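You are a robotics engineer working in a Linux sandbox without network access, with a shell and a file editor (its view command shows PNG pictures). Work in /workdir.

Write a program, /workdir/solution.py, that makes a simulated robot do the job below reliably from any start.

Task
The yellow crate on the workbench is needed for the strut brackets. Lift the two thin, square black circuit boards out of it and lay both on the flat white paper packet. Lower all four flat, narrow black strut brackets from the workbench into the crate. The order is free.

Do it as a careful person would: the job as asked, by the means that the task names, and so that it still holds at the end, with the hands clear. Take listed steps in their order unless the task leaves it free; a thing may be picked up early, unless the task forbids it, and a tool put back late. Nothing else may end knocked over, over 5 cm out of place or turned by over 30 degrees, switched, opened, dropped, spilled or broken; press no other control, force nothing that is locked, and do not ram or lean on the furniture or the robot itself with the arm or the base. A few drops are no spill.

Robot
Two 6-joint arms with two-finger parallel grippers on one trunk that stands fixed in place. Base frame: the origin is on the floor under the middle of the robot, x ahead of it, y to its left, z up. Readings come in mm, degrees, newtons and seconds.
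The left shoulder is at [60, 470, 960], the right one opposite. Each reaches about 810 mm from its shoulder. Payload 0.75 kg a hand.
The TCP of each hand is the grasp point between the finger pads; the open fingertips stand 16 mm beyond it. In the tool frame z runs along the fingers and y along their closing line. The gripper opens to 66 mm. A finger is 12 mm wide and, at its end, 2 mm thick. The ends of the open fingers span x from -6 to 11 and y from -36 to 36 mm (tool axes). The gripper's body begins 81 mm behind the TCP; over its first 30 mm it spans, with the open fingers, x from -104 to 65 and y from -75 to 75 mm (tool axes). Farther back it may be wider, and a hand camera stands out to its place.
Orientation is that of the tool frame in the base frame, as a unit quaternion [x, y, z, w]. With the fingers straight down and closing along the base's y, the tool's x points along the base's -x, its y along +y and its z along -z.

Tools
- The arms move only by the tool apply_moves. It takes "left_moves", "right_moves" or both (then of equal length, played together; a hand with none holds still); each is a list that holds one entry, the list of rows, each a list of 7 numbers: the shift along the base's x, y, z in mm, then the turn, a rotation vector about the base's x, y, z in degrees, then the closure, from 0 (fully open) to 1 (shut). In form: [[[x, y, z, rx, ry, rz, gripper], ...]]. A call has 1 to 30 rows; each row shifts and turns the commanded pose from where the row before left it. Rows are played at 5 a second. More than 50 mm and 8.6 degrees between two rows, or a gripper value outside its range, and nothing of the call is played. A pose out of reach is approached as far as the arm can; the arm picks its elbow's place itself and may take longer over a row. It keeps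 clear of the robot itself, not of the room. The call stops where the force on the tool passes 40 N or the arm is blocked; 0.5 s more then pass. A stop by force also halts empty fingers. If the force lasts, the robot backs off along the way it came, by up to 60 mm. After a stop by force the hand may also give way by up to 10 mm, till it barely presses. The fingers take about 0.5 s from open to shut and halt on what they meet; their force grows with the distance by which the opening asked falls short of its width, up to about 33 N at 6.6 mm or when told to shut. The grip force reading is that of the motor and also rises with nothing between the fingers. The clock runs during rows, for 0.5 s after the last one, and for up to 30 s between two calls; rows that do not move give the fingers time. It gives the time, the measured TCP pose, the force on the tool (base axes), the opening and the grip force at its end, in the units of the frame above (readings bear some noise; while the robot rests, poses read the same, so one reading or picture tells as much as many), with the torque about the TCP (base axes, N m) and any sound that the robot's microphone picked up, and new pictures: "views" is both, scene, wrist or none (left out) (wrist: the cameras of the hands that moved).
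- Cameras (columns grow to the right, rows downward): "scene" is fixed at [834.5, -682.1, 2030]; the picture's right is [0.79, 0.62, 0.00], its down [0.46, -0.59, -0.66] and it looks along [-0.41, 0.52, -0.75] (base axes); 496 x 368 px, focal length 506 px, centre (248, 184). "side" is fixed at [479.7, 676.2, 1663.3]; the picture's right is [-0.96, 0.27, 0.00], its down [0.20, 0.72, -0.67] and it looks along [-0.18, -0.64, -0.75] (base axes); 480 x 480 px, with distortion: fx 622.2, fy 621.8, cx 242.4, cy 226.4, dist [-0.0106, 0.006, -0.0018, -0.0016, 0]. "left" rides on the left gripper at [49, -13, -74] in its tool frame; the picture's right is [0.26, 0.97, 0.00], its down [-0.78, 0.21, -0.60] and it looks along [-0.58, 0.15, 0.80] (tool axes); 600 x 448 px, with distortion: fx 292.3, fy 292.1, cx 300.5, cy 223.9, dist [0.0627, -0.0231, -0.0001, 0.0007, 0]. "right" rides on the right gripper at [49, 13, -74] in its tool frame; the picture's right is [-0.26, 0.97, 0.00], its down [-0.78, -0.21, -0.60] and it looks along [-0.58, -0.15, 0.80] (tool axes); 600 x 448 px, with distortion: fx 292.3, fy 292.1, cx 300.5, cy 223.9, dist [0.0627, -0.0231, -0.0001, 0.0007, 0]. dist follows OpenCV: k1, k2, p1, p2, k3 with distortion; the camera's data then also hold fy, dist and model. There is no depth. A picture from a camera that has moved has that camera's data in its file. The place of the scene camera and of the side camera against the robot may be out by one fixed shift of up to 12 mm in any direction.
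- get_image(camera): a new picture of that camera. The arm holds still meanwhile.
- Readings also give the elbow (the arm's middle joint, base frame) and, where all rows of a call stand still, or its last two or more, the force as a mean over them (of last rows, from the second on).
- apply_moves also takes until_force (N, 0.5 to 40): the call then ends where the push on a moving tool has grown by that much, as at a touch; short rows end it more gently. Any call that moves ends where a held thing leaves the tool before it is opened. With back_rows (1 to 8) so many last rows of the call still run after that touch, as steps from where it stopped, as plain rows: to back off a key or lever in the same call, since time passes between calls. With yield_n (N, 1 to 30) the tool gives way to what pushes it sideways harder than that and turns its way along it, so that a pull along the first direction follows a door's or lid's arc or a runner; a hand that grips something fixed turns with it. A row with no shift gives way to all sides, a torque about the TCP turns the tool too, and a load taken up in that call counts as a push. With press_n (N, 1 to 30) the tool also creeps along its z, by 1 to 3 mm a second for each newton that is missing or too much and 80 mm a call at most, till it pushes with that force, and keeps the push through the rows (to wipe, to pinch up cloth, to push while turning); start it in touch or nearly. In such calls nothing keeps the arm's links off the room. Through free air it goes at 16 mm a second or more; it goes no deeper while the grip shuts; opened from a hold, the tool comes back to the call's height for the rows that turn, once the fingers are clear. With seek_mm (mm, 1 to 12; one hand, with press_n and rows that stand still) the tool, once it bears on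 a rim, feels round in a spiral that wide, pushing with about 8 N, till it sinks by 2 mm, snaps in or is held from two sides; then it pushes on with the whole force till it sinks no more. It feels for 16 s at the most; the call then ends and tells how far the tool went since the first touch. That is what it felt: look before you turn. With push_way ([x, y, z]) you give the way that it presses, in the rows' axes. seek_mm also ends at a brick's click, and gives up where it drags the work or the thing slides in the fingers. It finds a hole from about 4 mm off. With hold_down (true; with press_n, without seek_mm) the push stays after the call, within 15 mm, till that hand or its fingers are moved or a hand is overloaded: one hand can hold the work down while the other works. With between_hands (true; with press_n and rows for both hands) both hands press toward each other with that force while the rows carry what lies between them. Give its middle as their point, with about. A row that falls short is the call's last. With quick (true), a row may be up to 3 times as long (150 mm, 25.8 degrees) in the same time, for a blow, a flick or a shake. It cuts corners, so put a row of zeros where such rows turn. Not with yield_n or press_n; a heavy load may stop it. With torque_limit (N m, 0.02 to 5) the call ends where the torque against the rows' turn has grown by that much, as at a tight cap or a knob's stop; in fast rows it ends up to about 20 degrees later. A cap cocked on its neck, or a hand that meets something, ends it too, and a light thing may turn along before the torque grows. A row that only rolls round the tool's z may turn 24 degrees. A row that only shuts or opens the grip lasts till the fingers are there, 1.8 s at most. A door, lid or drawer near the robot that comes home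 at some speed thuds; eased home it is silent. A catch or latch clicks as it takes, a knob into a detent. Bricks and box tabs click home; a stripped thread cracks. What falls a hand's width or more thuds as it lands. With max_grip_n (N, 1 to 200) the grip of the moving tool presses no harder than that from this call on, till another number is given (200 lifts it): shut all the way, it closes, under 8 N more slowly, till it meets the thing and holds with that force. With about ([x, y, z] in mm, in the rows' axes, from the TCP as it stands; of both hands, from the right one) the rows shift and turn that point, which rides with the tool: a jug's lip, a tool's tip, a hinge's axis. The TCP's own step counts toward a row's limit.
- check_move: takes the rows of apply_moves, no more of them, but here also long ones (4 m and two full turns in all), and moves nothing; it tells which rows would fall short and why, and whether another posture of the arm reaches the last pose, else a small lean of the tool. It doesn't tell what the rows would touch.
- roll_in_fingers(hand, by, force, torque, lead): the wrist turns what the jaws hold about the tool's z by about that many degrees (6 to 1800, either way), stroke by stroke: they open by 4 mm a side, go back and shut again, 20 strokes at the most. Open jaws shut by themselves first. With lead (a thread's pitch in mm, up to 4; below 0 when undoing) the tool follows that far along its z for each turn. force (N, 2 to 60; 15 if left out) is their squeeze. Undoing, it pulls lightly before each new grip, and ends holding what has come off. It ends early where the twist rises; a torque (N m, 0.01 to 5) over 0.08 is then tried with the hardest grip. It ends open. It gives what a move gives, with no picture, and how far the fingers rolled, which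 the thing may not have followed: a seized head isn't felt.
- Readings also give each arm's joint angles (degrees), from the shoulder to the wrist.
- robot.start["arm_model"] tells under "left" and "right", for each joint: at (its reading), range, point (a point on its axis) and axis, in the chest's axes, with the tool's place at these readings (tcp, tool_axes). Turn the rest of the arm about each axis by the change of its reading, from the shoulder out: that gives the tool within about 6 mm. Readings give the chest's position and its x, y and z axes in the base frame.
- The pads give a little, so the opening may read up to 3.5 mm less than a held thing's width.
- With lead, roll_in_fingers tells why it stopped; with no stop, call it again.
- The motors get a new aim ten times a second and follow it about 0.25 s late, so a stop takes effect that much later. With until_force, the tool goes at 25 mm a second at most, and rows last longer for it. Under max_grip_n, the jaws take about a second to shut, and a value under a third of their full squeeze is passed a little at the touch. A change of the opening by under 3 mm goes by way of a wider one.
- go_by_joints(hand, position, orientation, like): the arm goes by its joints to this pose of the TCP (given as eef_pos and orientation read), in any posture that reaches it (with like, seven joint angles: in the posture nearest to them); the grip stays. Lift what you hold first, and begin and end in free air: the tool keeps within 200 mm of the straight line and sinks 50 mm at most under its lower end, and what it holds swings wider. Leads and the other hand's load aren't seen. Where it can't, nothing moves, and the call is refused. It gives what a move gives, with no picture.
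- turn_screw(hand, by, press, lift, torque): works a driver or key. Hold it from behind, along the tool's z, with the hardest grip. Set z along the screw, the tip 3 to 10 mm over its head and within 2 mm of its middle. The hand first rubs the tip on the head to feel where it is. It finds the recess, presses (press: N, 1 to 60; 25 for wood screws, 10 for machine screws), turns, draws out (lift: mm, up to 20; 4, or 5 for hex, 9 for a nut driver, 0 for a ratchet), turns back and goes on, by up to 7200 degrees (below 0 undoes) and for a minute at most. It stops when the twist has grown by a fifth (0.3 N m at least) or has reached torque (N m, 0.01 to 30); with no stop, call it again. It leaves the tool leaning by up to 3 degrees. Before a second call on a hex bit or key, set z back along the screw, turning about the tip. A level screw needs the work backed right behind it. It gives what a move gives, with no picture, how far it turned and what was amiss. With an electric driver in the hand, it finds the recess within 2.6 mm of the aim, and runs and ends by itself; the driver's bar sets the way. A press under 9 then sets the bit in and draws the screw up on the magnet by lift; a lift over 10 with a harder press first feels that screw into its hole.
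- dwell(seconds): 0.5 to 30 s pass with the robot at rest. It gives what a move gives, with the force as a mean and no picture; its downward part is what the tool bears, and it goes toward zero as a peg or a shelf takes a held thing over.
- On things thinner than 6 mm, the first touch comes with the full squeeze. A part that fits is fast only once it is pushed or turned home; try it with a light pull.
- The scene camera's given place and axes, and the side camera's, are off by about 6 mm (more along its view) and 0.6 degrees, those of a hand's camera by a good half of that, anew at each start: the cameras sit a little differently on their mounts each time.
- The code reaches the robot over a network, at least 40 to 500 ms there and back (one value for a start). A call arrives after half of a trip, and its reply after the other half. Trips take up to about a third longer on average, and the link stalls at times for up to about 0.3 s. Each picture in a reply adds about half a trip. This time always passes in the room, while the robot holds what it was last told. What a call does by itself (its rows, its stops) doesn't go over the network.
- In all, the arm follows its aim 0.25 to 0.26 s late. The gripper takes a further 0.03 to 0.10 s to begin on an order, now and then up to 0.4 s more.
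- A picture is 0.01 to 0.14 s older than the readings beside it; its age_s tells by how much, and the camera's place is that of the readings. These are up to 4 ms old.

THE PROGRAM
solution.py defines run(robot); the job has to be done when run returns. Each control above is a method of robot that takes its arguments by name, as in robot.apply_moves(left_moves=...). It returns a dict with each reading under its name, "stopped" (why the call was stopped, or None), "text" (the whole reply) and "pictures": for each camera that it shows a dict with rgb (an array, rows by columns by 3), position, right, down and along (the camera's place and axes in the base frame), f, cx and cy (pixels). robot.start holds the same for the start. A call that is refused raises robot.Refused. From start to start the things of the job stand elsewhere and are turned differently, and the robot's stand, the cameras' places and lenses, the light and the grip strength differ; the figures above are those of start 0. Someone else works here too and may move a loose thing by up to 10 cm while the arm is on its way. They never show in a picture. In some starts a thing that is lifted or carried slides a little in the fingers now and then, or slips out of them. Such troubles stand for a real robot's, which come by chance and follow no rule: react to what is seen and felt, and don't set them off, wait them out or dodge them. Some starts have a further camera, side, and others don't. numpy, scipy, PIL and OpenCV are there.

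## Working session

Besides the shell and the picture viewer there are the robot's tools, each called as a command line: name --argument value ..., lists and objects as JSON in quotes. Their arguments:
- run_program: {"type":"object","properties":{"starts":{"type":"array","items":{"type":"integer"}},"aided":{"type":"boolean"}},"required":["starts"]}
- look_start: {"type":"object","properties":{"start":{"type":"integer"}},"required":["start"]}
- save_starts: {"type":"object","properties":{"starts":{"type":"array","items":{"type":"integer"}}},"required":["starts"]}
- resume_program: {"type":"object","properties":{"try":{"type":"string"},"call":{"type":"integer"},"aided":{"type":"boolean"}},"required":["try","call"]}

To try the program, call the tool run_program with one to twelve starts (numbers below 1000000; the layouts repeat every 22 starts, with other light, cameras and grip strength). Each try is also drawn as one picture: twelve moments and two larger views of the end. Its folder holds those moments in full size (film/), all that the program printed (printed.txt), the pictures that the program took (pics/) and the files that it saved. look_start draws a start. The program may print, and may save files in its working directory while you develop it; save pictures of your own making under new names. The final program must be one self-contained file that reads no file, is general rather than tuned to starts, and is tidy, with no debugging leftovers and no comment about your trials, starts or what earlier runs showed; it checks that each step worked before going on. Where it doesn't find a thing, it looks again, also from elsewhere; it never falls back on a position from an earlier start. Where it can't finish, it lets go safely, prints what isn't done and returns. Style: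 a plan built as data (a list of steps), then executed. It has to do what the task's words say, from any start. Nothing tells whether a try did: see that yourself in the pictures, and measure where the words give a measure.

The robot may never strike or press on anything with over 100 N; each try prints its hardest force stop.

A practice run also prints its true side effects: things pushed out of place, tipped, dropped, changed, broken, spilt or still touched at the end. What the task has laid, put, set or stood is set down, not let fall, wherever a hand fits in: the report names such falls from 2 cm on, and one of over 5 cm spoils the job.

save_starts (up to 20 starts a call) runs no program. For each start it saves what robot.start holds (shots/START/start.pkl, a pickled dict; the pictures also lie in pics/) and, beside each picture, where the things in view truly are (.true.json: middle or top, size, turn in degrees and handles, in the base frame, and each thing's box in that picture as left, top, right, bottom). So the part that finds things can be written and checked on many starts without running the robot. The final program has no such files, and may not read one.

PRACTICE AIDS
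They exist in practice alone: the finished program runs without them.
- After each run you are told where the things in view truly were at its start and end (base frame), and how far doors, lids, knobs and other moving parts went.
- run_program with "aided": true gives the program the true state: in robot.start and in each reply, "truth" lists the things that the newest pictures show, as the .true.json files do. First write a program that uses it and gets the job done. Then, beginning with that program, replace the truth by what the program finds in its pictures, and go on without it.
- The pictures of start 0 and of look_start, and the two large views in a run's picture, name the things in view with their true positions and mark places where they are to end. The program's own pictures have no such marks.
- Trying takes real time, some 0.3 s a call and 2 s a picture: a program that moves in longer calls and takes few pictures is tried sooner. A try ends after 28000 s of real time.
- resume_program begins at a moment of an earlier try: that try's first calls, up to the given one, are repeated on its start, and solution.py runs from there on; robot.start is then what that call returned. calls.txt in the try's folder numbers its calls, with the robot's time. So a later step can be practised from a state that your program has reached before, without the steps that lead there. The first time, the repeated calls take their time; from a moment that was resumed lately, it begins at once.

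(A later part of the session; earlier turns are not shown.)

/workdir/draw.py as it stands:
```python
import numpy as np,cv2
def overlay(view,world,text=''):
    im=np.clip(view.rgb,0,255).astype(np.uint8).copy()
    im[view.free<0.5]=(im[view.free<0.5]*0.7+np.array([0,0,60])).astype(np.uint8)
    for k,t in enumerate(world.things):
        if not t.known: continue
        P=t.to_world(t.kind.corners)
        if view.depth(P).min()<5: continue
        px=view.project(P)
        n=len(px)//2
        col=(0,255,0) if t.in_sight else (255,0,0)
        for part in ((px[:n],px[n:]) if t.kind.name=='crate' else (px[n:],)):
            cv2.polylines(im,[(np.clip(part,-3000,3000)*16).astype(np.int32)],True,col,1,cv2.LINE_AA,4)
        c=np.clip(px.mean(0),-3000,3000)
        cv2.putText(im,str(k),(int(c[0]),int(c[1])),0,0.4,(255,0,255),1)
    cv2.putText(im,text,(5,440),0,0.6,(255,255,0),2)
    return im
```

```bash
cd /workdir && cat src/b_vision.py
```

```text
# ------------------------------------------------------------------------------------ vision

# Colour weights that are higher on a thing than on what surrounds it.
DARKER, GREYER, YELLOWER, BLUER = (-0.5, -0.5, 0), (-0.5, -0.5, 1), (0, 1, -1.6), (-1, 0, 1)
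WOOD_BLUENESS = 0.73     # blue over green on the bench, for a camera without a tint


class Match(NamedTuple):
    place: np.ndarray
    quality: float       # 1 where all of the thing and its border that is in view looks as it should
    in_view: float       # the share of the thing, or of its border if less, that is in view


class View:
    """One picture, the place of its camera, and what each pixel looks like."""

    def __init__(self, picture, tint=None):
        self.rgb = picture["rgb"].astype(np.float32)
        self.eye = np.array(picture["position"], float)
        self.axes = Rotation.from_matrix(
            np.array([picture["right"], picture["down"], picture["along"]]).T).as_matrix()
        self.focal = np.array([picture["f"], picture.get("fy", picture["f"])])
        self.centre = np.array([picture["cx"], picture["cy"]])
        self.lens = picture.get("dist", np.zeros(5))
        self.free = np.ones(self.rgb.shape[:2], np.float32)

        red, green, blue = cv2.split(cv2.GaussianBlur(self.rgb, (0, 0), 0.7) + 2)
        blueness = blue / green
        wooden = (blueness > 0.62) & (blue < 0.8 * red) & (green > 0.68 * red) & (green > 70)
        self.level, warmth = ((np.median(green[wooden]), np.median((red - blue)[wooden]))
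                              if wooden.mean() > 0.02 else (200.0, 80.0))
        wooden &= red < 250
        self.tint = tint or (np.median(blueness[wooden]) / WOOD_BLUENESS if wooden.mean() > 0.02 else 1.0)
        blueness, light = blueness / self.tint, green / self.level
        self.yellow = (ramp(blueness, 0.64, 0.52) * ramp(green / red, 0.6, 0.68)
                       * ramp(light, 0.05, 0.1) * ramp(light, 1.0, 0.8))
        self.white = ramp(blue / red, 0.8, 0.9) * ramp(light, 0.45, 0.65)
        glossy = ramp((red - blue) / warmth, 0.6, 0.35) * ramp(light, 0.75, 0.55)
        self.dark = np.maximum(ramp(light, 0.56, 0.38), glossy) * (1 - self.yellow)
        self.wood = ramp(blue / red, 0.9, 0.8) * np.clip(1 - self.dark - self.yellow, 0, 1)
        self.grey = ramp(blueness, 0.62, 0.82)

    def depth(self, points):
        return (points - self.eye) @ self.axes[:, 2]

    def project(self, points):
        local = (points - self.eye) @ self.axes
        flat = local[..., :2] / np.maximum(local[..., 2:], 3.0)
        x, y = flat[..., 0], flat[..., 1]
        k1, k2, p1, p2, k3 = self.lens
        r2 = np.minimum(x * x + y * y, 2.5)
        skew = np.stack([2 * p1 * x * y + p2 * (r2 + 2 * x * x),
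                         2 * p2 * x * y + p1 * (r2 + 2 * y * y)], axis=-1)
        scale = 1 + r2 * (k1 + r2 * (k2 + r2 * k3))
        return (flat * scale[..., None] + np.clip(skew, -0.05, 0.05)) * self.focal + self.centre

    def silhouette(self, corners):
        return cv2.convexHull(np.clip(self.project(corners), -2e4, 2e4).round().astype(np.int32))

    def blank_out(self, corners):
        """Ignore the part of the picture that a convex body covers."""
        cv2.fillConvexPoly(self.free, self.silhouette(corners), 0.0)

    def behind_crate(self, points, crate):
        """Which points, in the crate or around it, its walls hide."""
        if not crate.known:
            return np.zeros(points.shape[:-1], bool)
        start = crate.to_local(points)
        ray = crate.to_local(self.eye) - start + 1e-9
        at_rim = start + ray * ((CRATE.height - start[..., 2]) / ray[..., 2])[..., None]
        near = (np.r_[-CRATE.half - 3, -5] - start) / ray
        far = (np.r_[CRATE.half + 3, CRATE.height + 2] - start) / ray
        enter, leave = np.minimum(near, far).max(axis=-1), np.maximum(near, far).min(axis=-1)
        return np.where((np.abs(start[..., :2]) < CRATE_INSIDE).all(axis=-1),
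                        (np.abs(at_rim[..., :2]) > CRATE_INSIDE - 1.5).any(axis=-1),
                        (enter < leave) & (leave > 0))

    def top_view(self, thing, points):
        """For points on a plane: do they look like a thing, like its surroundings, and are they
        in view at all? Other known things hide them."""
        world, pixels = thing.world, np.clip(self.project(points), -9, 9999).astype(np.float32)

        def sample(layer):
            return cv2.remap(layer, pixels, None, cv2.INTER_LINEAR)

        if thing is world.crate:
            return sample(self.yellow), 1 - sample(self.yellow), sample(self.free) * (self.depth(points) > 20)
        free = self.free.copy()
        for part in world.parts:
            corners = part.to_world(part.kind.corners)
            if part.known and part is not thing and self.depth(corners).min() > 20:
                cv2.fillConvexPoly(free, self.silhouette(corners), 0.0)
        seen = sample(free) * (self.depth(points) > 20) * ~self.behind_crate(points, world.crate)
        if thing is world.packet:
            return sample(self.white), sample(self.wood), seen * (1 - sample(self.dark))
        in_crate = world.crate.known & (world.crate.margin(points) > 0)
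        on_packet = world.packet.known & (world.packet.margin(points) > -10)
        around = np.maximum(sample(self.wood), sample(self.white) * on_packet)
        return (np.where(in_crate, sample(self.grey), sample(self.dark)),
                np.where(in_crate, 1 - sample(self.grey), around), seen)

    def stencils(self, kind, middle, yaw, size):
        """Weights for the inside of a thing and for a border round it, in the top view. The
        crate's floor is left out, for it shines and things lie on it."""
        def covered_by(corners):
            rays = (corners - UP * kind.height / 2) @ turn(UP * yaw).T + middle - self.eye
            shadow = self.eye + rays * ((middle[2] - self.eye[2]) / np.minimum(rays[:, 2:], -10))
            hull = cv2.convexHull((((shadow - middle)[:, :2] / kind.cell + size) * 16).astype(np.int32))
            return cv2.fillConvexPoly(np.zeros((2 * size + 1,) * 2, np.uint8), hull, 255, cv2.LINE_AA, 4) >= 192

        inside = covered_by(kind.corners)
        gap = cv2.distanceTransform(np.uint8(~inside), cv2.DIST_L2, 3)
        border = ramp(gap, 0.0, 3.0) * ramp(gap, 7.0, 4.0)
        if kind is CRATE:
            inside &= ~(covered_by(at_heights(CRATE_OPENING, CRATE_FLOOR))
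                        & covered_by(at_heights(CRATE_OPENING, kind.height)))
        return np.float32(inside / max(inside.sum(), 1)), border / max(border.sum(), 1)

    def search(self, thing, xy, radius, yaws, count=1, pull=0.0):
        """The best matches for a thing near a point. With pull, a match pays for its distance
        from that point and from the middle one of the yaws."""
        kind = thing.kind
        middle = np.r_[xy, BENCH_Z + (kind.height / 2 if kind is CRATE else 5.5)]
        size = int((np.linalg.norm(kind.half) + kind.height) / kind.cell) + 8
        reach = int(radius / kind.cell)
        steps = np.arange(-reach - size, reach + size + 1) * kind.cell
        points = np.dstack([grid(steps, steps), np.zeros((len(steps),) * 2)]) + middle
        like, around, seen = self.top_view(thing, points)
        layers = [((2 * layer - 1) * seen).astype(np.float32) for layer in (like, around)]
        stencils = [self.stencils(kind, middle, yaw, size) for yaw in yaws]
        fits = np.array([sum(cv2.matchTemplate(layer, stencil, cv2.TM_CCORR)
                             for layer, stencil in zip(layers, pair)) for pair in stencils]) / 2
        places = points[size:-size, size:-size, :2]
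        off_yaw = np.abs(wrap(np.asarray(yaws) - yaws[len(yaws) // 2], 180))
        scores = fits - pull * (np.linalg.norm(places - xy, axis=-1) + off_yaw[:, None, None])
        matches = []
        for _ in range(count):
            k, row, column = np.unravel_index(scores.argmax(), scores.shape)
            patch = np.s_[row:row + 2 * size + 1, column:column + 2 * size + 1]
            agreeing = np.array([(layer[patch] * stencil).sum() for layer, stencil in zip(layers, stencils[k])])
            in_view = np.array([(seen[patch] * stencil).sum() for stencil in stencils[k]])
            matches.append(Match(np.r_[places[row, column], yaws[k]],
                                 (agreeing / np.maximum(in_view, 0.02)).min(), in_view.min()))
            offsets = (places - places[row, column]) @ turn(UP * yaws[k])[:2, :2]
            scores[:, (np.abs(offsets) < kind.half + 2).all(axis=-1)] = -9
        return matches

    def edge_pixels(self, points, directions, inward, contrast, reach):
        """Where the edges through these points really lie in the picture: which were found,
        their pixels, and their outward normals."""
        pixels = self.project(points)
        tangents = self.project(points + 1e-3 * directions) - pixels
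        tangents /= np.linalg.norm(tangents, axis=1, keepdims=True) + 1e-12
        normals = tangents[:, ::-1] * [-1, 1]
        normals *= -np.sign(((self.project(points + 1e-3 * inward) - pixels) * normals)
                            .sum(axis=1, keepdims=True))
        steps = np.arange(-reach - 1.5, reach + 1.6, 0.5)
        probes = pixels[:, None] + normals[:, None] * steps[:, None]
        layer = cv2.GaussianBlur(self.rgb @ np.float32(contrast), (0, 0), 0.8)

        def sample(image, at):
            return map_coordinates(image, [at[..., 1], at[..., 0]], order=1)

        profile = sum(sample(layer, probes + k * tangents[:, None]) for k in (-1, 0, 1)) / 3
        free = sample(self.free, probes) > 0.99
        fall = (profile[:, :-4] - profile[:, 4:]) * (free[:, :-4] & free[:, 4:])
        steps = steps[2:-2]
        peak = (fall * np.exp(-0.5 * (steps / reach) ** 2)).argmax(axis=1).clip(1, len(steps) - 2)
        before, top, after = (fall[np.arange(len(peak)), peak + k] for k in (-1, 0, 1))
        found = ((top > 0.04 * self.level) & (np.minimum(before, after) > 0)
                 & (top > np.maximum(before, after) - 1) & (self.depth(points) > 20))
        bend = np.minimum(before - 2 * top + after, -1e-3)
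        offsets = steps[peak] + 0.5 * np.clip(0.5 * (before - after) / bend, -1, 1)
        return found, pixels + normals * offsets[:, None], normals

    def outline_of(self, thing, reach):
        """Points of a thing's silhouette in its own frame, with the pixels and normals found."""
        corners = thing.to_world(thing.kind.corners)
        drop = np.maximum(self.eye[2] - corners[:, 2:], 1.0)
        flat = ((corners[:, :2] - self.eye[:2]) / drop).astype(np.float32)
        hull = corners[cv2.convexHull(flat, returnPoints=False)[:, 0]]
        spacing = 4 * np.linalg.norm(corners.mean(axis=0) - self.eye) / self.focal[0]
        points = along_outline(hull, spacing)
        directions = np.roll(points, -1, axis=0) - np.roll(points, 1, axis=0)
        straight = np.linalg.norm(directions, axis=1) > 1.85 * spacing
        crate = thing.world.crate
        if thing is not crate:
            straight &= ~self.behind_crate(points, crate)
        contrast = (YELLOWER if thing.kind is CRATE else BLUER if thing.kind is PACKET
                    else GREYER if thing.lies_on(crate) else DARKER)
        found, pixels, normals = self.edge_pixels(points, directions, corners.mean(axis=0) - points,
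                                                  contrast, reach)
        found &= straight
        return thing.to_local(points[found]), pixels[found], normals[found]

    def misfit(self, points, pixels, normals):
        """By how many pixels the edges found lie off, and how that changes as the points move."""
        expected = self.project(points)
        slopes = [((self.project(points + 0.01 * axis) - expected) * normals).sum(axis=1) / 0.01
                  for axis in np.eye(3)]
        return ((pixels - expected) * normals).sum(axis=1), np.stack(slopes, axis=1)

    def eye_from_fingertips(self, opening):
        """With the view placed in the hand's frame: where the camera really sits, or None."""
        points, directions, inward = fingertip_edges(opening)
        normals = self.edge_pixels(points, directions, inward, DARKER, 2)[2]
        shifts = np.stack(np.meshgrid(*[np.arange(-10, 10.1, 0.8)] * 3), axis=-1).reshape(-1, 3)
        pixels = self.project(points - shifts[:, None])
        light = cv2.GaussianBlur(self.rgb[..., 1], (0, 0), 1.0)
        outside, inside = (cv2.remap(light, (pixels + k * normals).astype(np.float32), None,
                                     cv2.INTER_LINEAR) for k in (2, -2))
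        self.eye = self.eye + shifts[np.sqrt(np.maximum(outside - inside, 0)).sum(axis=1).argmax()]
        for reach in (4, 3, 2, 2):
            found, pixels, normals = self.edge_pixels(points, directions, inward, DARKER, reach)
            errors, slopes = self.misfit(points, pixels, normals)
            weights = found / (1 + errors ** 2)
            self.eye = self.eye - np.linalg.solve((slopes.T * weights) @ slopes + np.eye(3),
                                                  (slopes.T * weights) @ errors)
        agreement = (found & (np.abs(errors) < 1)).reshape(2, 3, -1).mean(axis=2)
        return self.eye if agreement[:, 0].min() > 0.5 and agreement.mean() > 0.62 else None


class World:
    """A Kalman estimate of the places of the things and of each arm's pose error.

    An arm's error is six joint offsets, an offset in height, and a small remainder (a shift
    and a turn of the hand) that changes with the posture.
    """

    ARM_SPREAD = np.array([1.5, 1.5, 2, 3, 3, 3, 4, 1.5, 1.5, 1.2, 0.4, 0.4, 0.4])
    GOOD, POOR = 0.5, 0.25       # qualities of a match

    def __init__(self):
        kinds = [kind for kind in KINDS for _ in range(kind.count)]
        self.things = [Thing(self, kind, slice(3 * k, 3 * k + 3)) for k, kind in enumerate(kinds)]
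        self.crate, self.packet, *self.parts = self.things
        first, size = 3 * len(kinds), len(self.ARM_SPREAD)
        self.arm_slots = {"left": slice(first, first + size),
                          "right": slice(first + size, first + 2 * size)}
        self.mean = np.zeros(first + 2 * size)
        self.spread = np.diag(np.r_[np.ones(first), self.ARM_SPREAD, self.ARM_SPREAD] ** 2)

    def all(self, kind):
        return [thing for thing in self.things if thing.kind is kind]

    def ground(self, xy):
        """The height of what a part would rest on there."""
        for thing, height in ((self.crate, CRATE_FLOOR), (self.packet, PACKET.height)):
            if thing.known and thing.margin(xy) > 0:
                return BENCH_Z + height
        return BENCH_Z

    def put(self, thing, place):
        """Start a thing's estimate afresh; the parts that lie on it go along."""
        place = np.array(place, float)
        place[2] = thing.place[2] + wrap(place[2] - thing.place[2], thing.kind.symmetry)
        for part in self.parts if thing not in self.parts else []:
            if part.known and thing.margin(part.xy) > 0:
                self.put(part, carried(part.place, thing.place, place))
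        self.mean[thing.slot] = place
        self.spread[thing.slot, :] = self.spread[:, thing.slot] = 0
        self.spread[thing.slot, thing.slot] = np.diag([20.0, 20.0, 10.0]) ** 2
        thing.known = True

    def trust_position(self, slot, effect):
        """Take in that an arm's errors, whatever they do to the turn, shift the hand but little."""
        block = self.spread[slot, slot]
        block -= block @ effect.T @ np.linalg.solve(
            effect @ block @ effect.T + np.diag([8.0, 8.0, 8.0]) ** 2, effect @ block)

    def let_drift(self, slot, travel):
        """Allow for nudged things, and for the part of an arm's error that follows its posture."""
        keep = np.ones(len(self.mean))
        remainder = slice(slot.stop - 6, slot.stop)
        keep[remainder] = np.exp(-(travel + 0.5) / 30)
        noise = np.zeros(len(self.mean))
        noise[:3 * len(self.things)] = np.tile([1.5, 1.5, 1.0], len(self.things)) ** 2
        noise[remainder] = (1 - keep[remainder] ** 2) * self.ARM_SPREAD[-6:] ** 2
        self.mean *= keep
        self.spread = self.spread * np.outer(keep, keep) + np.diag(noise)

    def follow(self, view, thing):
        """Look for a thing at and near its known place. Forget the place if it is not there."""
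        kind, place = thing.kind, thing.place
        if kind is CRATE and view.eye[2] < RIM_Z + 80:
            return None
        for _ in range(3):
            yaws = place[2] + np.arange(-4, 5) * 4.0 / kind.cell
            if kind is BRACKET:
                yaws = np.r_[yaws[::2] + 180, yaws, yaws[::2] + 180]
            match = view.search(thing, place[:2], 12 * kind.cell, yaws, pull=0.002)[0]
            step, place = np.linalg.norm(match.place[:2] - place[:2]), match.place
            if step < 8 * kind.cell or match.in_view < 0.5:
                break
        visible = match.in_view > (0.15 if thing.margin(view.eye) > -50 else 0.35)
        if visible and match.quality > self.GOOD:
            return match
        inside = (at_heights(along_outline(0.97 * kind.outline, 8), kind.height - 4) if kind is CRATE else
                  at_heights(grid(*np.outer(kind.half, np.linspace(-0.8, 0.8, 9))).reshape(-1, 2), kind.height / 2))
        like, _, seen = view.top_view(thing, thing.to_world(inside)[None])
        if not thing.heaped and (((1 - like) * seen).mean() > 0.35 or visible and match.quality < self.POOR):
            thing.known = False
        return None

    def candidates(self, view, thing, xy, radius):
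        """The places where a view shows a thing like this one that is not accounted for."""
        kind = thing.kind
        if kind is CRATE:
            steps = np.arange(-radius, radius, 5.0)
            points = np.dstack([grid(steps, steps) + xy, np.full((len(steps),) * 2, RIM_Z - 35)])
            like, _, seen = view.top_view(thing, points)
            xy = points[..., :2].reshape(-1, 2)[cv2.blur(like * seen, (25, 25)).argmax()]
            radius = 100
        yaws = np.arange(0, kind.symmetry, 7.5 if kind is BRACKET else 5.0)
        return [match.place for match in view.search(thing, xy, radius, yaws, kind.count + 2)
                if match.quality > kind.convincing and match.in_view > (0.5 if kind.count == 1 else 0.6)]

    def discover(self, view, kind, xy, radius, held=None):
        """Look for the things of a kind whose places are not known; return those found."""
        missing = [thing for thing in self.all(kind) if not thing.known and thing is not held]
        found = []
        for place in self.candidates(view, missing[0], xy, radius)[:len(missing)] if missing else []:
            thing = min(missing, key=lambda thing: np.linalg.norm(thing.xy - place[:2]))
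            self.put(thing, place)
            missing.remove(thing)
            found.append(thing)
        return found

    def observe(self, view, arm):
        """Bring the estimate up to date from a picture of an arm's hand camera."""
        tip, axes = arm.hand()
        ahead = (tip + axes[:, 2] * (BENCH_Z - tip[2]) / axes[2, 2])[:2]
        guesses = {}
        for kind in KINDS:
            lost = [thing for thing in (self.crate, self.packet) if not thing.known]
            for thing in self.all(kind):
                if thing.known and not any(under.margin(thing.xy) > 0 for under in lost):
                    match = self.follow(view, thing)
                    if match:
                        if np.linalg.norm(match.place - thing.place) > 12:
                            self.put(thing, match.place)
                        guesses[thing] = match.place
            for thing in self.discover(view, kind, ahead, 90 + (tip[2] - BENCH_Z) * 0.7,
                                       arm.load and arm.load.thing):
                guesses[thing] = thing.place
        prior = self.mean.copy()
        for thing in self.things:
            thing.in_sight = thing in guesses
            if thing.in_sight and not thing.heaped:
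                self.mean[thing.slot] += wrap(guesses[thing] - thing.place)
        self.fit_outlines(view, arm, prior, [thing for thing in guesses if not thing.heaped])

    def fit_outlines(self, view, arm, prior, things):
        """The Kalman update, iterated: lay the things' silhouettes onto the picture's edges."""
        known = np.linalg.inv(self.spread)
        information = known
        for reach in (12, 8, 5, 3, 3):
            outlines = [view.outline_of(thing, reach) for thing in things]
            for _ in range(2):
                information, pull = known.copy(), known @ (prior - self.mean)
                tip, effect = arm.hand()[0], arm.error_effect()
                for thing, (local, pixels, normals) in zip(things, outlines):
                    points = thing.to_world(local)
                    errors, slopes = view.misfit(points, pixels, normals)
                    rows = np.zeros((len(points), len(self.mean)))
                    about_thing = np.cross(points - [*thing.xy, 0], slopes)[:, 2]
                    rows[:, thing.slot] = np.c_[slopes[:, :2], np.radians(about_thing)]
                    about_tip = np.radians(np.cross(points - tip, slopes))
                    rows[:, arm.slot] = -np.c_[slopes, about_tip] @ effect
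                    weighted = rows.T / (1 + (4 * errors / reach) ** 2)
                    information += weighted @ rows
                    pull += weighted @ errors
                self.mean += np.linalg.solve(information, pull)
                arm.place_camera(view)
        self.spread = np.linalg.inv(information)
```

```bash
cd /workdir && cat src/c_arm.py
```

```text
# --------------------------------------------------------------------------------------- arm

class Load(NamedTuple):
    """A held part, with the middle of its underside and its axes in the hand's frame."""
    thing: Thing
    middle: np.ndarray
    axes: np.ndarray

    @property
    def corners(self):
        return self.thing.kind.corners @ self.axes.T + self.middle

    def distance(self, points):
        local = (points - self.middle) @ self.axes
        return np.maximum((np.abs(local[..., :2]) - self.thing.kind.half).max(axis=-1), -local[..., 2])


class Arm:
    """One arm: its kinematics, its soft joints and its hand camera."""

    # A moving joint trails its command by about this much; the shoulder also sags.
    FRICTION = np.array([0.14, 1.1, 0.35, 0.1, 0.12, 0.1])
    SAG = np.array([0.0, -0.22, -0.3, 0.0, 0.05, 0.0])
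    FULL_STRETCH = 6.0       # stay this far short of the straight arm

    def __init__(self, robot, side, world):
        self.robot, self.side, self.world = robot, side, world
        self.slot = world.arm_slots[side]
        start = robot.start
        model = start["arm_model"][side]
        real = [k for k, axis in enumerate(model["axis"]) if any(axis)]
        chest = np.array(start["chest position"])
        self.model_joints = np.array(model["at"])[real]
        self.limits = np.array(model["range"])[real]
        self.pivots = np.array(model["point"])[real] + chest
        self.spindles = np.array(model["axis"])[real]
        self.spindles /= np.linalg.norm(self.spindles, axis=1, keepdims=True)
        self.model_axes = Rotation.from_matrix(np.array(model["tool_axes"]).T).as_matrix()
        self.model_tip = np.array(model["tcp"]) + chest + self.model_axes @ TIP
        self.shoulder, elbow, wrist = self.pivots[[1, 2, 4]]
        self.upper_arm = np.linalg.norm(elbow - self.shoulder)
        self.forearm = np.linalg.norm(wrist - elbow)
        self.hand_length = np.linalg.norm(self.model_tip - wrist)
        self.longest = self.upper_arm + self.forearm - self.FULL_STRETCH

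        self.joints = self.model_joints
        self.read(start)
        self.friction, self.sag, self.lead = self.FRICTION.copy(), self.SAG.copy(), self.SAG.copy()
        self.command = self.tool_at(self.joints + self.lead)
        self.closure = max(1 - self.opening / FULL_OPENING, 0.0)
        self.load = None
        self.rest_pose = np.array([self.shoulder[0] + 240, self.shoulder[1], BENCH_Z + 240, 0, 0, 0])
        tip, axes = self.chain(self.joints)[:2]
        camera = View(start["pictures"][side])
        self.eye, self.eye_axes = (camera.eye - tip) @ axes, axes.T @ camera.axes
        self.eye_checked, self.tint = False, None
        self.joints_at_look = self.joints
        world.trust_position(self.slot, self.error_effect()[:3])

    # ---- kinematics

    def chain(self, joints):
        """Fingertip, tool axes, Jacobian and joint places for joint angles."""
        turns = turn(self.spindles * (joints - self.model_joints)[:, None])
        rotation, shift, spindles, pivots = np.eye(3), np.zeros(3), [], []
        for spindle, pivot, step in zip(self.spindles, self.pivots, turns):
            spindles.append(rotation @ spindle)
            pivots.append(rotation @ pivot + shift)
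            shift, rotation = shift + rotation @ (pivot - step @ pivot), rotation @ step
        tip, spindles, pivots = rotation @ self.model_tip + shift, np.array(spindles), np.array(pivots)
        jacobian = np.vstack([np.radians(np.cross(spindles, tip - pivots)).T, spindles.T])
        return tip, rotation @ self.model_axes, jacobian, pivots

    def tool_at(self, joints):
        tip, axes = self.chain(joints)[:2]
        return tip - axes @ TIP, axes

    def solve(self, tip, axes, joints, shoulder=None):
        """Joint angles for a fingertip place and tool axes. With the shoulder's angle given,
        the axes give way."""
        weights, joints = np.array([1, 1, 1, 0.3, 0.3, 0.3]), joints.copy()
        joints[1] = joints[1] if shoulder is None else shoulder
        for _ in range(60):
            at, turned, jacobian, _ = self.chain(joints)
            error = np.r_[tip - at, turn_of(axes @ turned.T)] * weights
            jacobian = jacobian * weights[:, None] * [1, shoulder is None, 1, 1, 1, 1]
            step = np.linalg.solve(jacobian.T @ jacobian + 1e-3 * np.eye(6), jacobian.T @ error)
            joints += step * min(1, 10 / (np.abs(step).max() + 1e-9))
            if np.abs(step).max() < 0.005:
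                break
        return joints

    def hand(self):
        """Where the fingertips really are, and the tool's axes."""
        error = self.world.mean[self.slot]
        tip, axes = self.chain(self.joints + error[:6])[:2]
        return tip + UP * error[6] + error[7:10], turn(error[10:]) @ axes

    def error_effect(self):
        """How the hand shifts and turns with each part of the arm's error."""
        jacobian = self.chain(self.joints + self.world.mean[self.slot][:6])[2]
        return np.c_[jacobian, np.r_[UP, 0, 0, 0], np.eye(6)]

    def bearing(self, xy):
        offset = np.asarray(xy)[..., :2] - self.shoulder[:2]
        return np.degrees(np.arctan2(offset[..., 1], offset[..., 0]))

    @property
    def pose(self):
        tip, axes = self.hand()
        yaw, pitch, roll = Rotation.from_matrix(axes @ FINGERS_DOWN).as_euler("ZYX", degrees=True)
        return np.r_[tip, self.bearing(tip) + wrap(yaw - self.bearing(tip)), -pitch, roll]

    def posture(self, poses):
        """For hand poses: the wrist's distance from the shoulder, and the bend of the wrist."""
        fingers = axes_of(poses)[..., 2]
        wrist = poses[..., :3] - self.hand_length * fingers
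        span = wrist - self.shoulder
        stretch = np.linalg.norm(span, axis=-1)
        cosine = (self.forearm ** 2 + stretch ** 2 - self.upper_arm ** 2) / (2 * self.forearm * stretch)
        rise = np.arcsin(span[..., 2] / stretch) - np.arccos(np.clip(cosine, -1, 1))
        outward = (heading(self.bearing(wrist)) * fingers[..., :2]).sum(axis=-1)
        return stretch, np.degrees(np.arccos(np.cos(rise) * outward + np.sin(rise) * fingers[..., 2]))

    def strain(self, poses):
        """A cost that grows as hand poses near the arm's limits; over 10 they are out of reach."""
        stretch, bend = self.posture(poses)
        twist = np.abs(poses[..., 3] - self.bearing(poses))
        return sum(np.maximum(excess, 0) ** 2 for excess in (
            (stretch - self.longest + 35) / 20, (stretch - self.longest + 7) / 2,
            (bend - self.limits[4, 1] + 12) / 2, (twist - 145) / 4))

    def joints_for(self, pose, near, shoulder=None):
        """The joint readings that put the hand at a pose, tilted outward if it must be."""
        error = self.world.mean[self.slot]
        tip, axes = pose[:3], axes_of(pose)
        across = np.r_[heading(self.bearing(tip) - 90), 0]
        for _ in range(200):
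            if np.linalg.norm(tip - self.hand_length * axes[:, 2] - self.shoulder) < self.longest + 1:
                break
            axes = turn(0.25 * across) @ axes
        else:
            raise Setback("a place is out of the arm's reach")
        joints = self.solve(tip - UP * error[6] - error[7:10], turn(-error[10:]) @ axes,
                            near + error[:6], shoulder and shoulder + error[1]) - error[:6]
        return np.clip(joints, self.limits[:, 0] + 2, self.limits[:, 1] - 2)

    # ---- motion

    def read(self, reply):
        self.axes = Rotation.from_quat(reply[self.side + "_orientation"]).as_matrix()
        self.tcp = np.array(reply[self.side + "_eef_pos"])
        near = np.delete(reply[self.side + "_joint angles"], 2)
        self.joints = self.solve(self.tcp + self.axes @ TIP, self.axes, near)
        self.opening = reply[self.side + "_opening"]

    def send(self, aims, rest=1):
        """Play rows through commanded joint angles; raise if the robot cuts them short."""
        rows = []
        for aim in aims:
            tcp, axes = self.tool_at(aim)
            step = np.r_[tcp - self.command[0], turn_of(axes @ self.command[1].T)]
            parts = int(max(np.linalg.norm(step[:3]) / 45, np.linalg.norm(step[3:]) / 8)) + 1
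            rows += [[*(step / parts).tolist(), self.closure]] * parts
            self.command = tcp, axes
        rows += [[0.0] * 6 + [self.closure]] * rest
        for first in range(0, len(rows), 30):
            reply = self.robot.apply_moves(**{self.side + "_moves": [rows[first:first + 30]]},
                                           views="none")
            self.read(reply)
            if reply["stopped"] or "out of reach" in reply["text"]:
                self.command, self.lead = (self.tcp, self.axes), np.zeros(6)
                raise Setback(reply["stopped"] or "a place is out of the arm's reach")
        if aims:
            self.lead = aims[-1] - self.joints

    def move(self, *poses, step=20.0, shoulder=None, in_free_air=True):
        """Go along straight lines through hand poses, ending with the shoulder's angle if one is
        given. Each joint's command leads by the friction that the joint has to overcome."""
        way, here = [], self.pose
        for pose in poses:
            change = pose - here
            count = int(max(np.linalg.norm(change[:3]) / step, np.linalg.norm(change[3:]) / 6)) + 1
            way += [here + change * (k + 1) / count for k in range(count)]
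            here = pose
        joints, moved_from, direction, aims = self.joints, self.joints.copy(), np.zeros(6), []
        for pose, share in zip(way, np.linspace(0, 1, len(way) + 1)[1:]):
            joints = self.joints_for(pose, joints, shoulder and
                                     self.joints[1] + share * (shoulder - self.joints[1]))
            moving = np.abs(joints - moved_from) > 0.08
            direction[moving] = np.sign(joints - moved_from)[moving]
            moved_from[moving] = joints[moving]
            resting = np.r_[self.lead[0], self.sag[1], self.lead[2:]]
            aims.append(joints + np.where(direction, self.sag + direction * self.friction, resting))
        self.send(aims)
        if in_free_air:
            missed = np.clip(joints - self.joints, -1, 1)
            self.sag += 0.65 * missed * np.abs(direction)
            self.friction = np.clip(self.friction + 0.2 * missed * direction, 0, 2 * self.FRICTION)

    def settle(self, pose, height):
        """Bring the hand exactly over a pose, with the shoulder where it will be in that pose:
        its friction is too coarse for the last millimetres, which the other joints make."""
        for _ in range(5):
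            shoulder = self.joints_for(pose, self.joints)[1]
            if abs(shoulder - self.joints[1]) < 0.5:
                offset = self.pose - raised(pose, height)
                along, across = offset[:2] @ turn(UP * pose[3])[:2, :2]
                if abs(along) < 2.5 and abs(across) < 1 and abs(offset[2]) < 4 and abs(offset[3]) < 2:
                    return
                shoulder = self.joints[1]
            self.move(raised(pose, height), shoulder=shoulder)

    def touch_down(self, pose):
        """Lower the settled hand to a pose and on, till it stays well behind and sinks no more.
        Return how high over that pose it touched; it is left pressing lightly."""
        for depth, step in ((3, 4), *((depth, 30) for depth in range(7, 22, 3))):
            before = self.pose[2] - pose[2]
            self.move(raised(pose, -depth), step=step, shoulder=self.joints[1], in_free_air=False)
            height = self.pose[2] - pose[2]
            if height + depth > (6.5 if before - height < 0.7 else 10):
                return height
        raise Setback("the hand met nothing where it should touch")

    def ease(self):
        """Stop pressing."""
        self.send([self.joints + self.sag], rest=0)

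    def set_opening(self, opening, rest=3):
        self.closure = float(np.clip(1 - opening / FULL_OPENING, 0, 1))
        self.send([], rest)

    def holds(self, kind):
        return -7 < self.opening + 1 - kind.width < 5

    def take(self, thing):
        """Note that the closed fingers hold a part, which they have centred and lined up."""
        tip, axes = self.hand()
        yaw = self.pose[3] + wrap(thing.place[2] - self.pose[3] + 45, 360) // 90 * 90
        middle = (np.r_[thing.xy, thing.base] - tip) @ axes * [1, 0, 1]
        self.load = Load(thing, middle, axes.T @ turn(UP * yaw))
        thing.known = False

    def load_place(self):
        """The place (x, y, yaw) over which the held part is."""
        tip, axes = self.hand()
        along = axes @ self.load.axes[:, 0]
        return np.r_[(tip + axes @ self.load.middle)[:2], np.degrees(np.arctan2(along[1], along[0]))]

    # ---- sight

    def place_camera(self, view):
        tip, axes = self.hand()
        view.eye, view.axes = tip + axes @ self.eye, axes @ self.eye_axes

    def blank_out_hand(self, view):
        """Hide the fingers and their load in a view that is placed in the hand's frame."""
        for side in (-1, 1):
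            view.blank_out(finger_hull(side, self.opening, 1.5 if self.eye_checked else 6, 72))
        if self.load:
            slack = np.array([[x, y, 0] for x in (-10, 10) for y in (-4, 4)])
            view.blank_out((self.load.corners[:, None] + slack).reshape(-1, 3))

    def look(self):
        """Take a picture with the hand camera and update the world from it."""
        view = View(self.robot.get_image(camera=self.side)["pictures"][self.side], self.tint)
        view.eye, view.axes, self.tint = self.eye, self.eye_axes, view.tint
        if not self.eye_checked and not self.load:
            eye = view.eye_from_fingertips(self.opening)
            if eye is not None:
                self.eye, self.eye_checked = eye, True
            view.eye = self.eye
        self.blank_out_hand(view)
        self.world.let_drift(self.slot, np.linalg.norm(self.joints - self.joints_at_look))
        self.joints_at_look = self.joints
        self.place_camera(view)
        self.world.observe(view, self)
        return view

    def blank_out_in(self, view):
        """Hide this arm in the view of a fixed camera."""
        tip, axes, _, pivots = self.chain(self.joints)
        cube = np.array([[x, y, z] for x in (-1, 1) for y in (-1, 1) for z in (-1, 1)])
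        bodies = [finger_hull(side, self.opening, 12) @ axes.T + tip for side in (-1, 1)]
        bodies += [np.where(cube < 0, np.subtract(low, 12), np.add(high, 12)) @ axes.T + tip
                   for low, high in HAND_BOXES]
        bodies += [np.concatenate([pivots[a] + 40 * cube, pivots[b] + 40 * cube])
                   for a, b in ((1, 2), (2, 4), (4, 5))]
        for body in bodies:
            if view.depth(body).min() > 20:
                view.blank_out(body)
```

```bash
cd /workdir && cat src/d_plan.py src/z_debug.py src/z_shuttle.py
```

```text
# ---------------------------------------------------------------------------------- planning

TRAVEL_Z = RIM_Z + 25        # the fingertips' height between places
FEASIBLE = 16.0              # the highest cost of a pose that is still gone to
EASY_REACH = 596.0           # a crate farther from the shoulder leaves the hand no room in it
RELEASE = 7.0                # how far the jaws open to let a part go


@dataclass
class Aim:
    """A hand pose that belongs to a thing, and follows it as its estimate gets better."""
    anchor: Thing
    anchor_place: np.ndarray
    planned: np.ndarray
    opening: float
    cost: float

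    @property
    def pose(self):
        x, y, yaw = carried(self.planned[[0, 1, 3]], self.anchor_place, self.anchor.place)
        return np.r_[x, y, self.planned[2], yaw, self.planned[4:]]

    @property
    def stale(self):
        return (not self.anchor.known or not self.anchor.world.crate.known
                or np.linalg.norm(self.anchor.place - self.anchor_place) > 10)


def minimise(cost, low, high):
    """Sample ever more narrowly round the best parameters so far; return them and their cost."""
    random = np.random.default_rng(0)
    best, spread = (low + high) / 2, (high - low) / 3
    for _ in range(7):
        trials = np.clip(best + random.normal(size=(90, len(best))) * spread, low, high)
        trials[0] = best
        costs = cost(trials)
        best, spread = trials[costs.argmin()], spread * 0.65
    return best, costs.min()


class Planner:
    """Chooses hand poses that the arm reaches with ease and that keep clear of things."""

    def __init__(self, arm):
        self.arm, self.world = arm, arm.world

    def crowding(self, poses, opening, ignore=None):
        """A cost for hand poses that bring the hand or its load near the crate or a part."""
        axes, load, cost = axes_of(poses), self.arm.load, np.zeros(len(poses))
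        for thing in (self.world.crate, *self.world.parts):
            kind = thing.kind
            near = thing.margin(poses).max() > (-130 if kind is CRATE else -50)
            if thing is ignore or not thing.known or not near:
                continue
            points = at_heights(along_outline(kind.outline, 6), kind.height)
            if kind is CRATE:
                inside = along_outline(CRATE_OPENING, 6)
                points = np.r_[points, at_heights(inside, kind.height), at_heights(inside[::2], 35, 8)]
            local = (thing.to_world(points) - poses[:, None, :3]) @ axes
            gap = hand_distance(local, opening)
            gap = (np.minimum(gap, load.distance(local)) if load else gap).min(axis=1)
            toll = (np.maximum(6.5 - gap, 0) / 2) ** 2
            cost += 7 * np.tanh(toll / 20) if thing.heaped else toll
        return cost

    def aim_near(self, anchor, spot, yaw, freedom, opening, ground, judge=None, ignore=None):
        """The best pose in which the hand, or its load, touches the ground near a spot.
        Freedom tells how far it may stray: along and across the yaw, in yaw, and in roll."""
        yaw = self.arm.bearing(spot) + wrap(yaw - self.arm.bearing(spot))
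        lowest = np.array([[x, y * opening / 2, 0] for x in (-4.8, 4.8) for y in (-1, 1)])
        lowest = np.r_[lowest, self.arm.load.corners] if self.arm.load else lowest

        def poses_of(trials):
            along, across, skew, roll, lean = trials.T
            xy = spot + along[:, None] * heading(yaw) + across[:, None] * heading(yaw + 90)
            poses = np.c_[xy, np.zeros(len(xy)), yaw + skew, lean, roll]
            poses[:, 2] = ground - (axes_of(poses)[:, 2] @ lowest.T).min(axis=1)
            return poses

        def cost(trials):
            poses = poses_of(trials)
            return (((trials[:, :4] / freedom) ** 2).sum(axis=1) + ((poses[:, 4] - 8) / 14) ** 2
                    + ((poses[:, 3] - self.arm.bearing(spot)) / 100) ** 2 + self.arm.strain(poses)
                    + self.crowding(poses, opening, ignore) + (judge(poses) if judge else 0))

        best, least = minimise(cost, np.r_[np.negative(freedom), -14], np.r_[freedom, 36])
        return Aim(anchor, anchor.place.copy(), poses_of(best[None])[0], opening, least)

    def grasps(self, part):
        kind = part.kind
        freedom, step = ((9, 1.5, 5, 1.5), 90) if kind is BOARD else ((12, 2, 10, 6), 180)
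        return [self.aim_near(part, part.xy, part.place[2] + quarter, freedom,
                              kind.width + 2 * kind.play, part.base, ignore=part)
                for quarter in range(0, 360, step)]

    def set_downs(self, target):
        """Poses that lay the held part on the packet or on the crate's floor, level if possible."""
        load, in_crate = self.arm.load, target.kind is CRATE
        slots = grid([-31, 31], [-17, 17] if in_crate else [0]).reshape(-1, 2)
        freedom = (14, 9, 45, 9) if in_crate else (20, 16, 45, 9)

        def judge(poses):
            axes = axes_of(poses)
            corners = poses[:, None, :3] + load.corners @ axes.transpose(0, 2, 1)
            tilt = np.degrees(np.arccos(np.clip(axes[:, 2] @ load.axes[:, 2], -1, 1)))
            overhang = np.maximum(11 - target.margin(corners).min(axis=1), 0)
            askew = np.sin(np.radians(poses[:, 3] - target.place[2])) ** 2
            return (tilt / 12) ** 2 + (3 * askew if in_crate else (overhang / 3) ** 2)

        spots = target.to_world(at_heights(slots, 0))[:, :2]
        return [self.aim_near(target, spot, yaw, freedom, self.arm.opening + RELEASE,
                              self.world.ground(spot), judge)
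                for spot in spots for yaw in target.place[2] + np.arange(0, 360, 90)
                if abs(wrap(yaw - self.arm.bearing(spot))) < 100]

    def put_backs(self, crate):
        """Poses that lay the held part down where it was taken from."""
        spot = self.arm.load.thing.xy
        return [self.aim_near(crate, spot, yaw, (20, 20, 45, 5), self.arm.opening + RELEASE,
                              self.world.ground(spot)) for yaw in range(0, 360, 90)]

    def nearer_side(self):
        """The direction from the crate's middle to its long wall on the arm's side."""
        crate = self.world.crate
        return np.sign(crate.to_local(self.arm.shoulder)[1]) * heading(crate.place[2] + 90)

    def wall_grips(self, crate):
        """Poses that straddle the rim of that wall."""
        spot = crate.xy + self.nearer_side() * (CRATE.half[1] - 1.5)
        return [self.aim_near(crate, spot, crate.place[2] + half, (35, 0.1, 0.1, 0.1), 26, RIM_Z - 14,
                              ignore=crate) for half in (0, 180)]

    def helpful_slide(self):
        """A shift that brings the crate within easy reach, as far as the things beside it allow."""
        crate, shift = self.world.crate, np.zeros(2)
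        beside = [thing.to_world(thing.kind.corners)[:, :2] for thing in self.world.things[1:]
                  if thing.known and crate.margin(thing.xy) < 0]
        while crate.known and np.linalg.norm(crate.xy + shift - self.arm.shoulder[:2]) > EASY_REACH:
            if np.linalg.norm(shift) > 90 or any(crate.margin(xy - shift).max() > -14 for xy in beside):
                break
            shift += 2 * self.nearer_side()
        return shift

    def way_up(self, pose, opening, ignore=None):
        """Poses from a low one up to the height of travel: straight up, unless the arm's reach
        makes the hand lean more and draw back."""
        changes = np.stack(np.meshgrid([0, 3, 6, 10, 15], [0, -3, 3], [0, 1.5, 3, 5]), axis=-1)
        back, aside, tilt = changes.reshape(-1, 3).T
        bearing, way = self.arm.bearing(pose), [pose]
        outward = heading(bearing - pose[3])
        while way[-1][2] < TRAVEL_Z - 1:
            rise = min(14, TRAVEL_Z - way[-1][2])
            shift = -back[:, None] * heading(bearing) + aside[:, None] * heading(bearing + 90)
            poses = raised(way[-1], rise) + np.c_[shift * (len(way) > 1), 0 * tilt, 0 * tilt,
                                                  tilt[:, None] * outward]
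            cost = (back / 12) ** 2 + (aside / 5) ** 2 + (tilt / 5) ** 2 + self.arm.strain(poses)
            way.append(poses[(cost + self.crowding(poses, opening, ignore)).argmin()])
        return way

    def lookout(self, xy, height, swing=0.0, past_load=False):
        """A pose from which the hand camera sees a point on the bench, steeply and past the
        fingers, or off to the side where a load does not hide it."""
        yaw, point = self.arm.bearing(xy) + swing, np.r_[xy, BENCH_Z]
        side = -np.sign(self.arm.eye[1])
        sight = [-0.1, 0.5 * side, 0.86] if past_load else [-0.31, 0.065 * side, 0.95]

        def poses_of(trials):
            level = np.ones(len(trials))
            return np.c_[xy + trials[:, :2], level * (BENCH_Z + height), level * yaw, trials[:, 2], 0 * level]

        def cost(trials):
            poses = poses_of(trials)
            axes = axes_of(poses)
            ray = point - poses[:, :3] - axes @ self.arm.eye
            ray /= np.linalg.norm(ray, axis=1, keepdims=True)
            astray = (ray[:, None] @ axes)[:, 0] - sight
            return (((astray / 0.07) ** 2).sum(axis=1) + ((ray[:, :2] / 0.3) ** 2).sum(axis=1)
                    + ((poses[:, 4] - 5) / 15) ** 2 + self.arm.strain(poses))

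        best = minimise(cost, np.array([-250, -250, -5]), np.array([250, 250, 40]))[0]
        return poses_of(best[None])[0]


# ================= development tail
import sys, time, pickle, traceback
sys.path.insert(0, '/workdir')
from draw import overlay
np.set_printoptions(precision=1, suppress=True, linewidth=220)
NAMES = {'yellow crate': CRATE, 'white packet': PACKET, 'square sensor board': BOARD, 'strut bracket': BRACKET}
DBG = dict(n=0, t=0.0, calls=0, log=[])
def _wrap(cls, name, after):
    f = getattr(cls, name)
    def g(self, *a, **k):
        r = f(self, *a, **k)
        after(self, r, *a, **k)
        return r
    setattr(cls, name, g)
def P(*a): _print('[%d %.0fs]' % (DBG['calls'], DBG['t']), *a)
_print = print
def print(*a, **k):
    if not k and not a[0].startswith(('\n', '[')): DBG.setdefault('ev', []).append('[%d] %s' % (DBG['calls'], a[0][:150]))
    _print(*a, **k)
def off(arm, pose):
    o = arm.pose - pose
    return np.r_[o[:2] @ turn(UP * pose[3])[:2, :2], o[2], wrap(o[3:])]
_observe = World.observe
def observe(self, view, arm):
    DBG.setdefault('looks', []).append(dict(call=DBG['calls'], mean=self.mean.copy(), spread=self.spread.copy(), known=[t.known for t in self.things],
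        joints=arm.joints, opening=arm.opening, eye=arm.eye, side=arm.side, load=arm.load and (self.things.index(arm.load.thing), arm.load.middle, arm.load.axes)))
    _observe(self, view, arm)
World.observe = observe
def _read(self, r, reply):
    DBG['t'] = reply['time_s']; self.reply = reply
_wrap(Arm, 'read', _read)
def _look(self, view):
    DBG['n'] += 1
    cv2.imwrite('o%03d.jpg' % DBG['n'], overlay(view, self.world, str(DBG['n']))[:, :, ::-1])
    P('look', DBG['n'], self.pose.round().astype(int), ''.join('-ks'[t.known + t.in_sight] for t in self.world.things),
      ' '.join('%s%.2f/%.2f' % q for q in DBG.pop('q', [])))
_wrap(Arm, 'look', _look)
def _follow(self, m, view, thing):
    if m: DBG.setdefault('q', []).append((thing.kind.name[:2], m.quality, m.in_view))
_wrap(World, 'follow', _follow)
def _disc(self, found, *a):
    for t in found: P('  discovered', t.kind.name, self.things.index(t), t.place)
_wrap(World, 'discover', _disc)
_wrap(Arm, 'move', lambda self, r, *poses, **k: P('  move', len(poses), poses[-1], 'off', off(self, poses[-1]), 'lead', self.lead[[1, 2, 4]]))
_wrap(Arm, 'touch_down', lambda self, r, pose, **k: P('  touch', '%.1f' % r, 'off', off(self, pose), 'F', self.reply[self.side + '_wrist_force']))
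_wrap(Arm, 'set_opening', lambda self, r, o, **k: P('  opening', '%.1f' % o, self.opening, self.reply[self.side + '_grasp_force']))
_wrap(Job, 'approach', lambda self, aim, *o: P(' aim', aim.anchor.kind.name, self.world.things.index(aim.anchor), aim.pose, 'cost %.1f' % aim.cost))
_wrap(Job, 'set_down', lambda self, r, *t: P('PLACED', ' '.join('%d,%d,%d' % tuple(t.place) for t in self.world.things)))
class Proxy:
    def __init__(s, robot): s._r = robot
    def __getattr__(s, n):
        v = getattr(s._r, n)
        if n in ('start', 'Refused'): return v
        def f(**k):
            DBG['calls'] += 1
            r = v(**k)
            DBG['log'].append((n, k, r))
            if r.get('stopped') or 'sound' in r: P('  STOP', r.get('stopped'), r.get('sound'))
            return r
        return f
_run = run
def run(robot):
    DBG['log'].append(('start', {}, robot.start))
    t0 = time.time()
    try: _run(Proxy(robot))
    except Exception: traceback.print_exc(file=sys.stdout)
    pickle.dump(DBG['log'], open('log.pkl', 'wb')); pickle.dump(DBG.get('looks'), open('looks.pkl', 'wb'))
    print('\n'*2500)
    for l in DBG.get('ev', []): print(l)
    P('real time %.0f cpu %.0f' % (time.time() - t0, time.process_time()))

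import pickle
def run(robot):
    job = Job(robot); job.choose_arm(); job.survey(); arm = job.arm; ims = []; w = job.world
    for n in range(3):
        try:
            job.pick(job.waiting(BRACKET, w.crate))
            def snap(tag): ims.append((tag, arm.opening, robot.get_image(camera=arm.side)['pictures'][arm.side]['rgb']))
            home = np.r_[arm.shoulder[0] + 420, arm.shoulder[1] * 0.72, 975, arm.pose[3], 8, 0]
            snap('%d up' % n); arm.move(home, step=30); snap('%d home' % n)
            for j in range(5):
                arm.move(home + [0, np.sign(home[1]) * 140, 0, 0, 0, 0], home, step=30); snap('%d.%d' % (n, j))
            job.set_down(w.crate, job.planner.set_downs)
        except Setback as e:
            print(n, len(ims), e); job.recover()
    pickle.dump(ims, open('ims.pkl', 'wb'))
```

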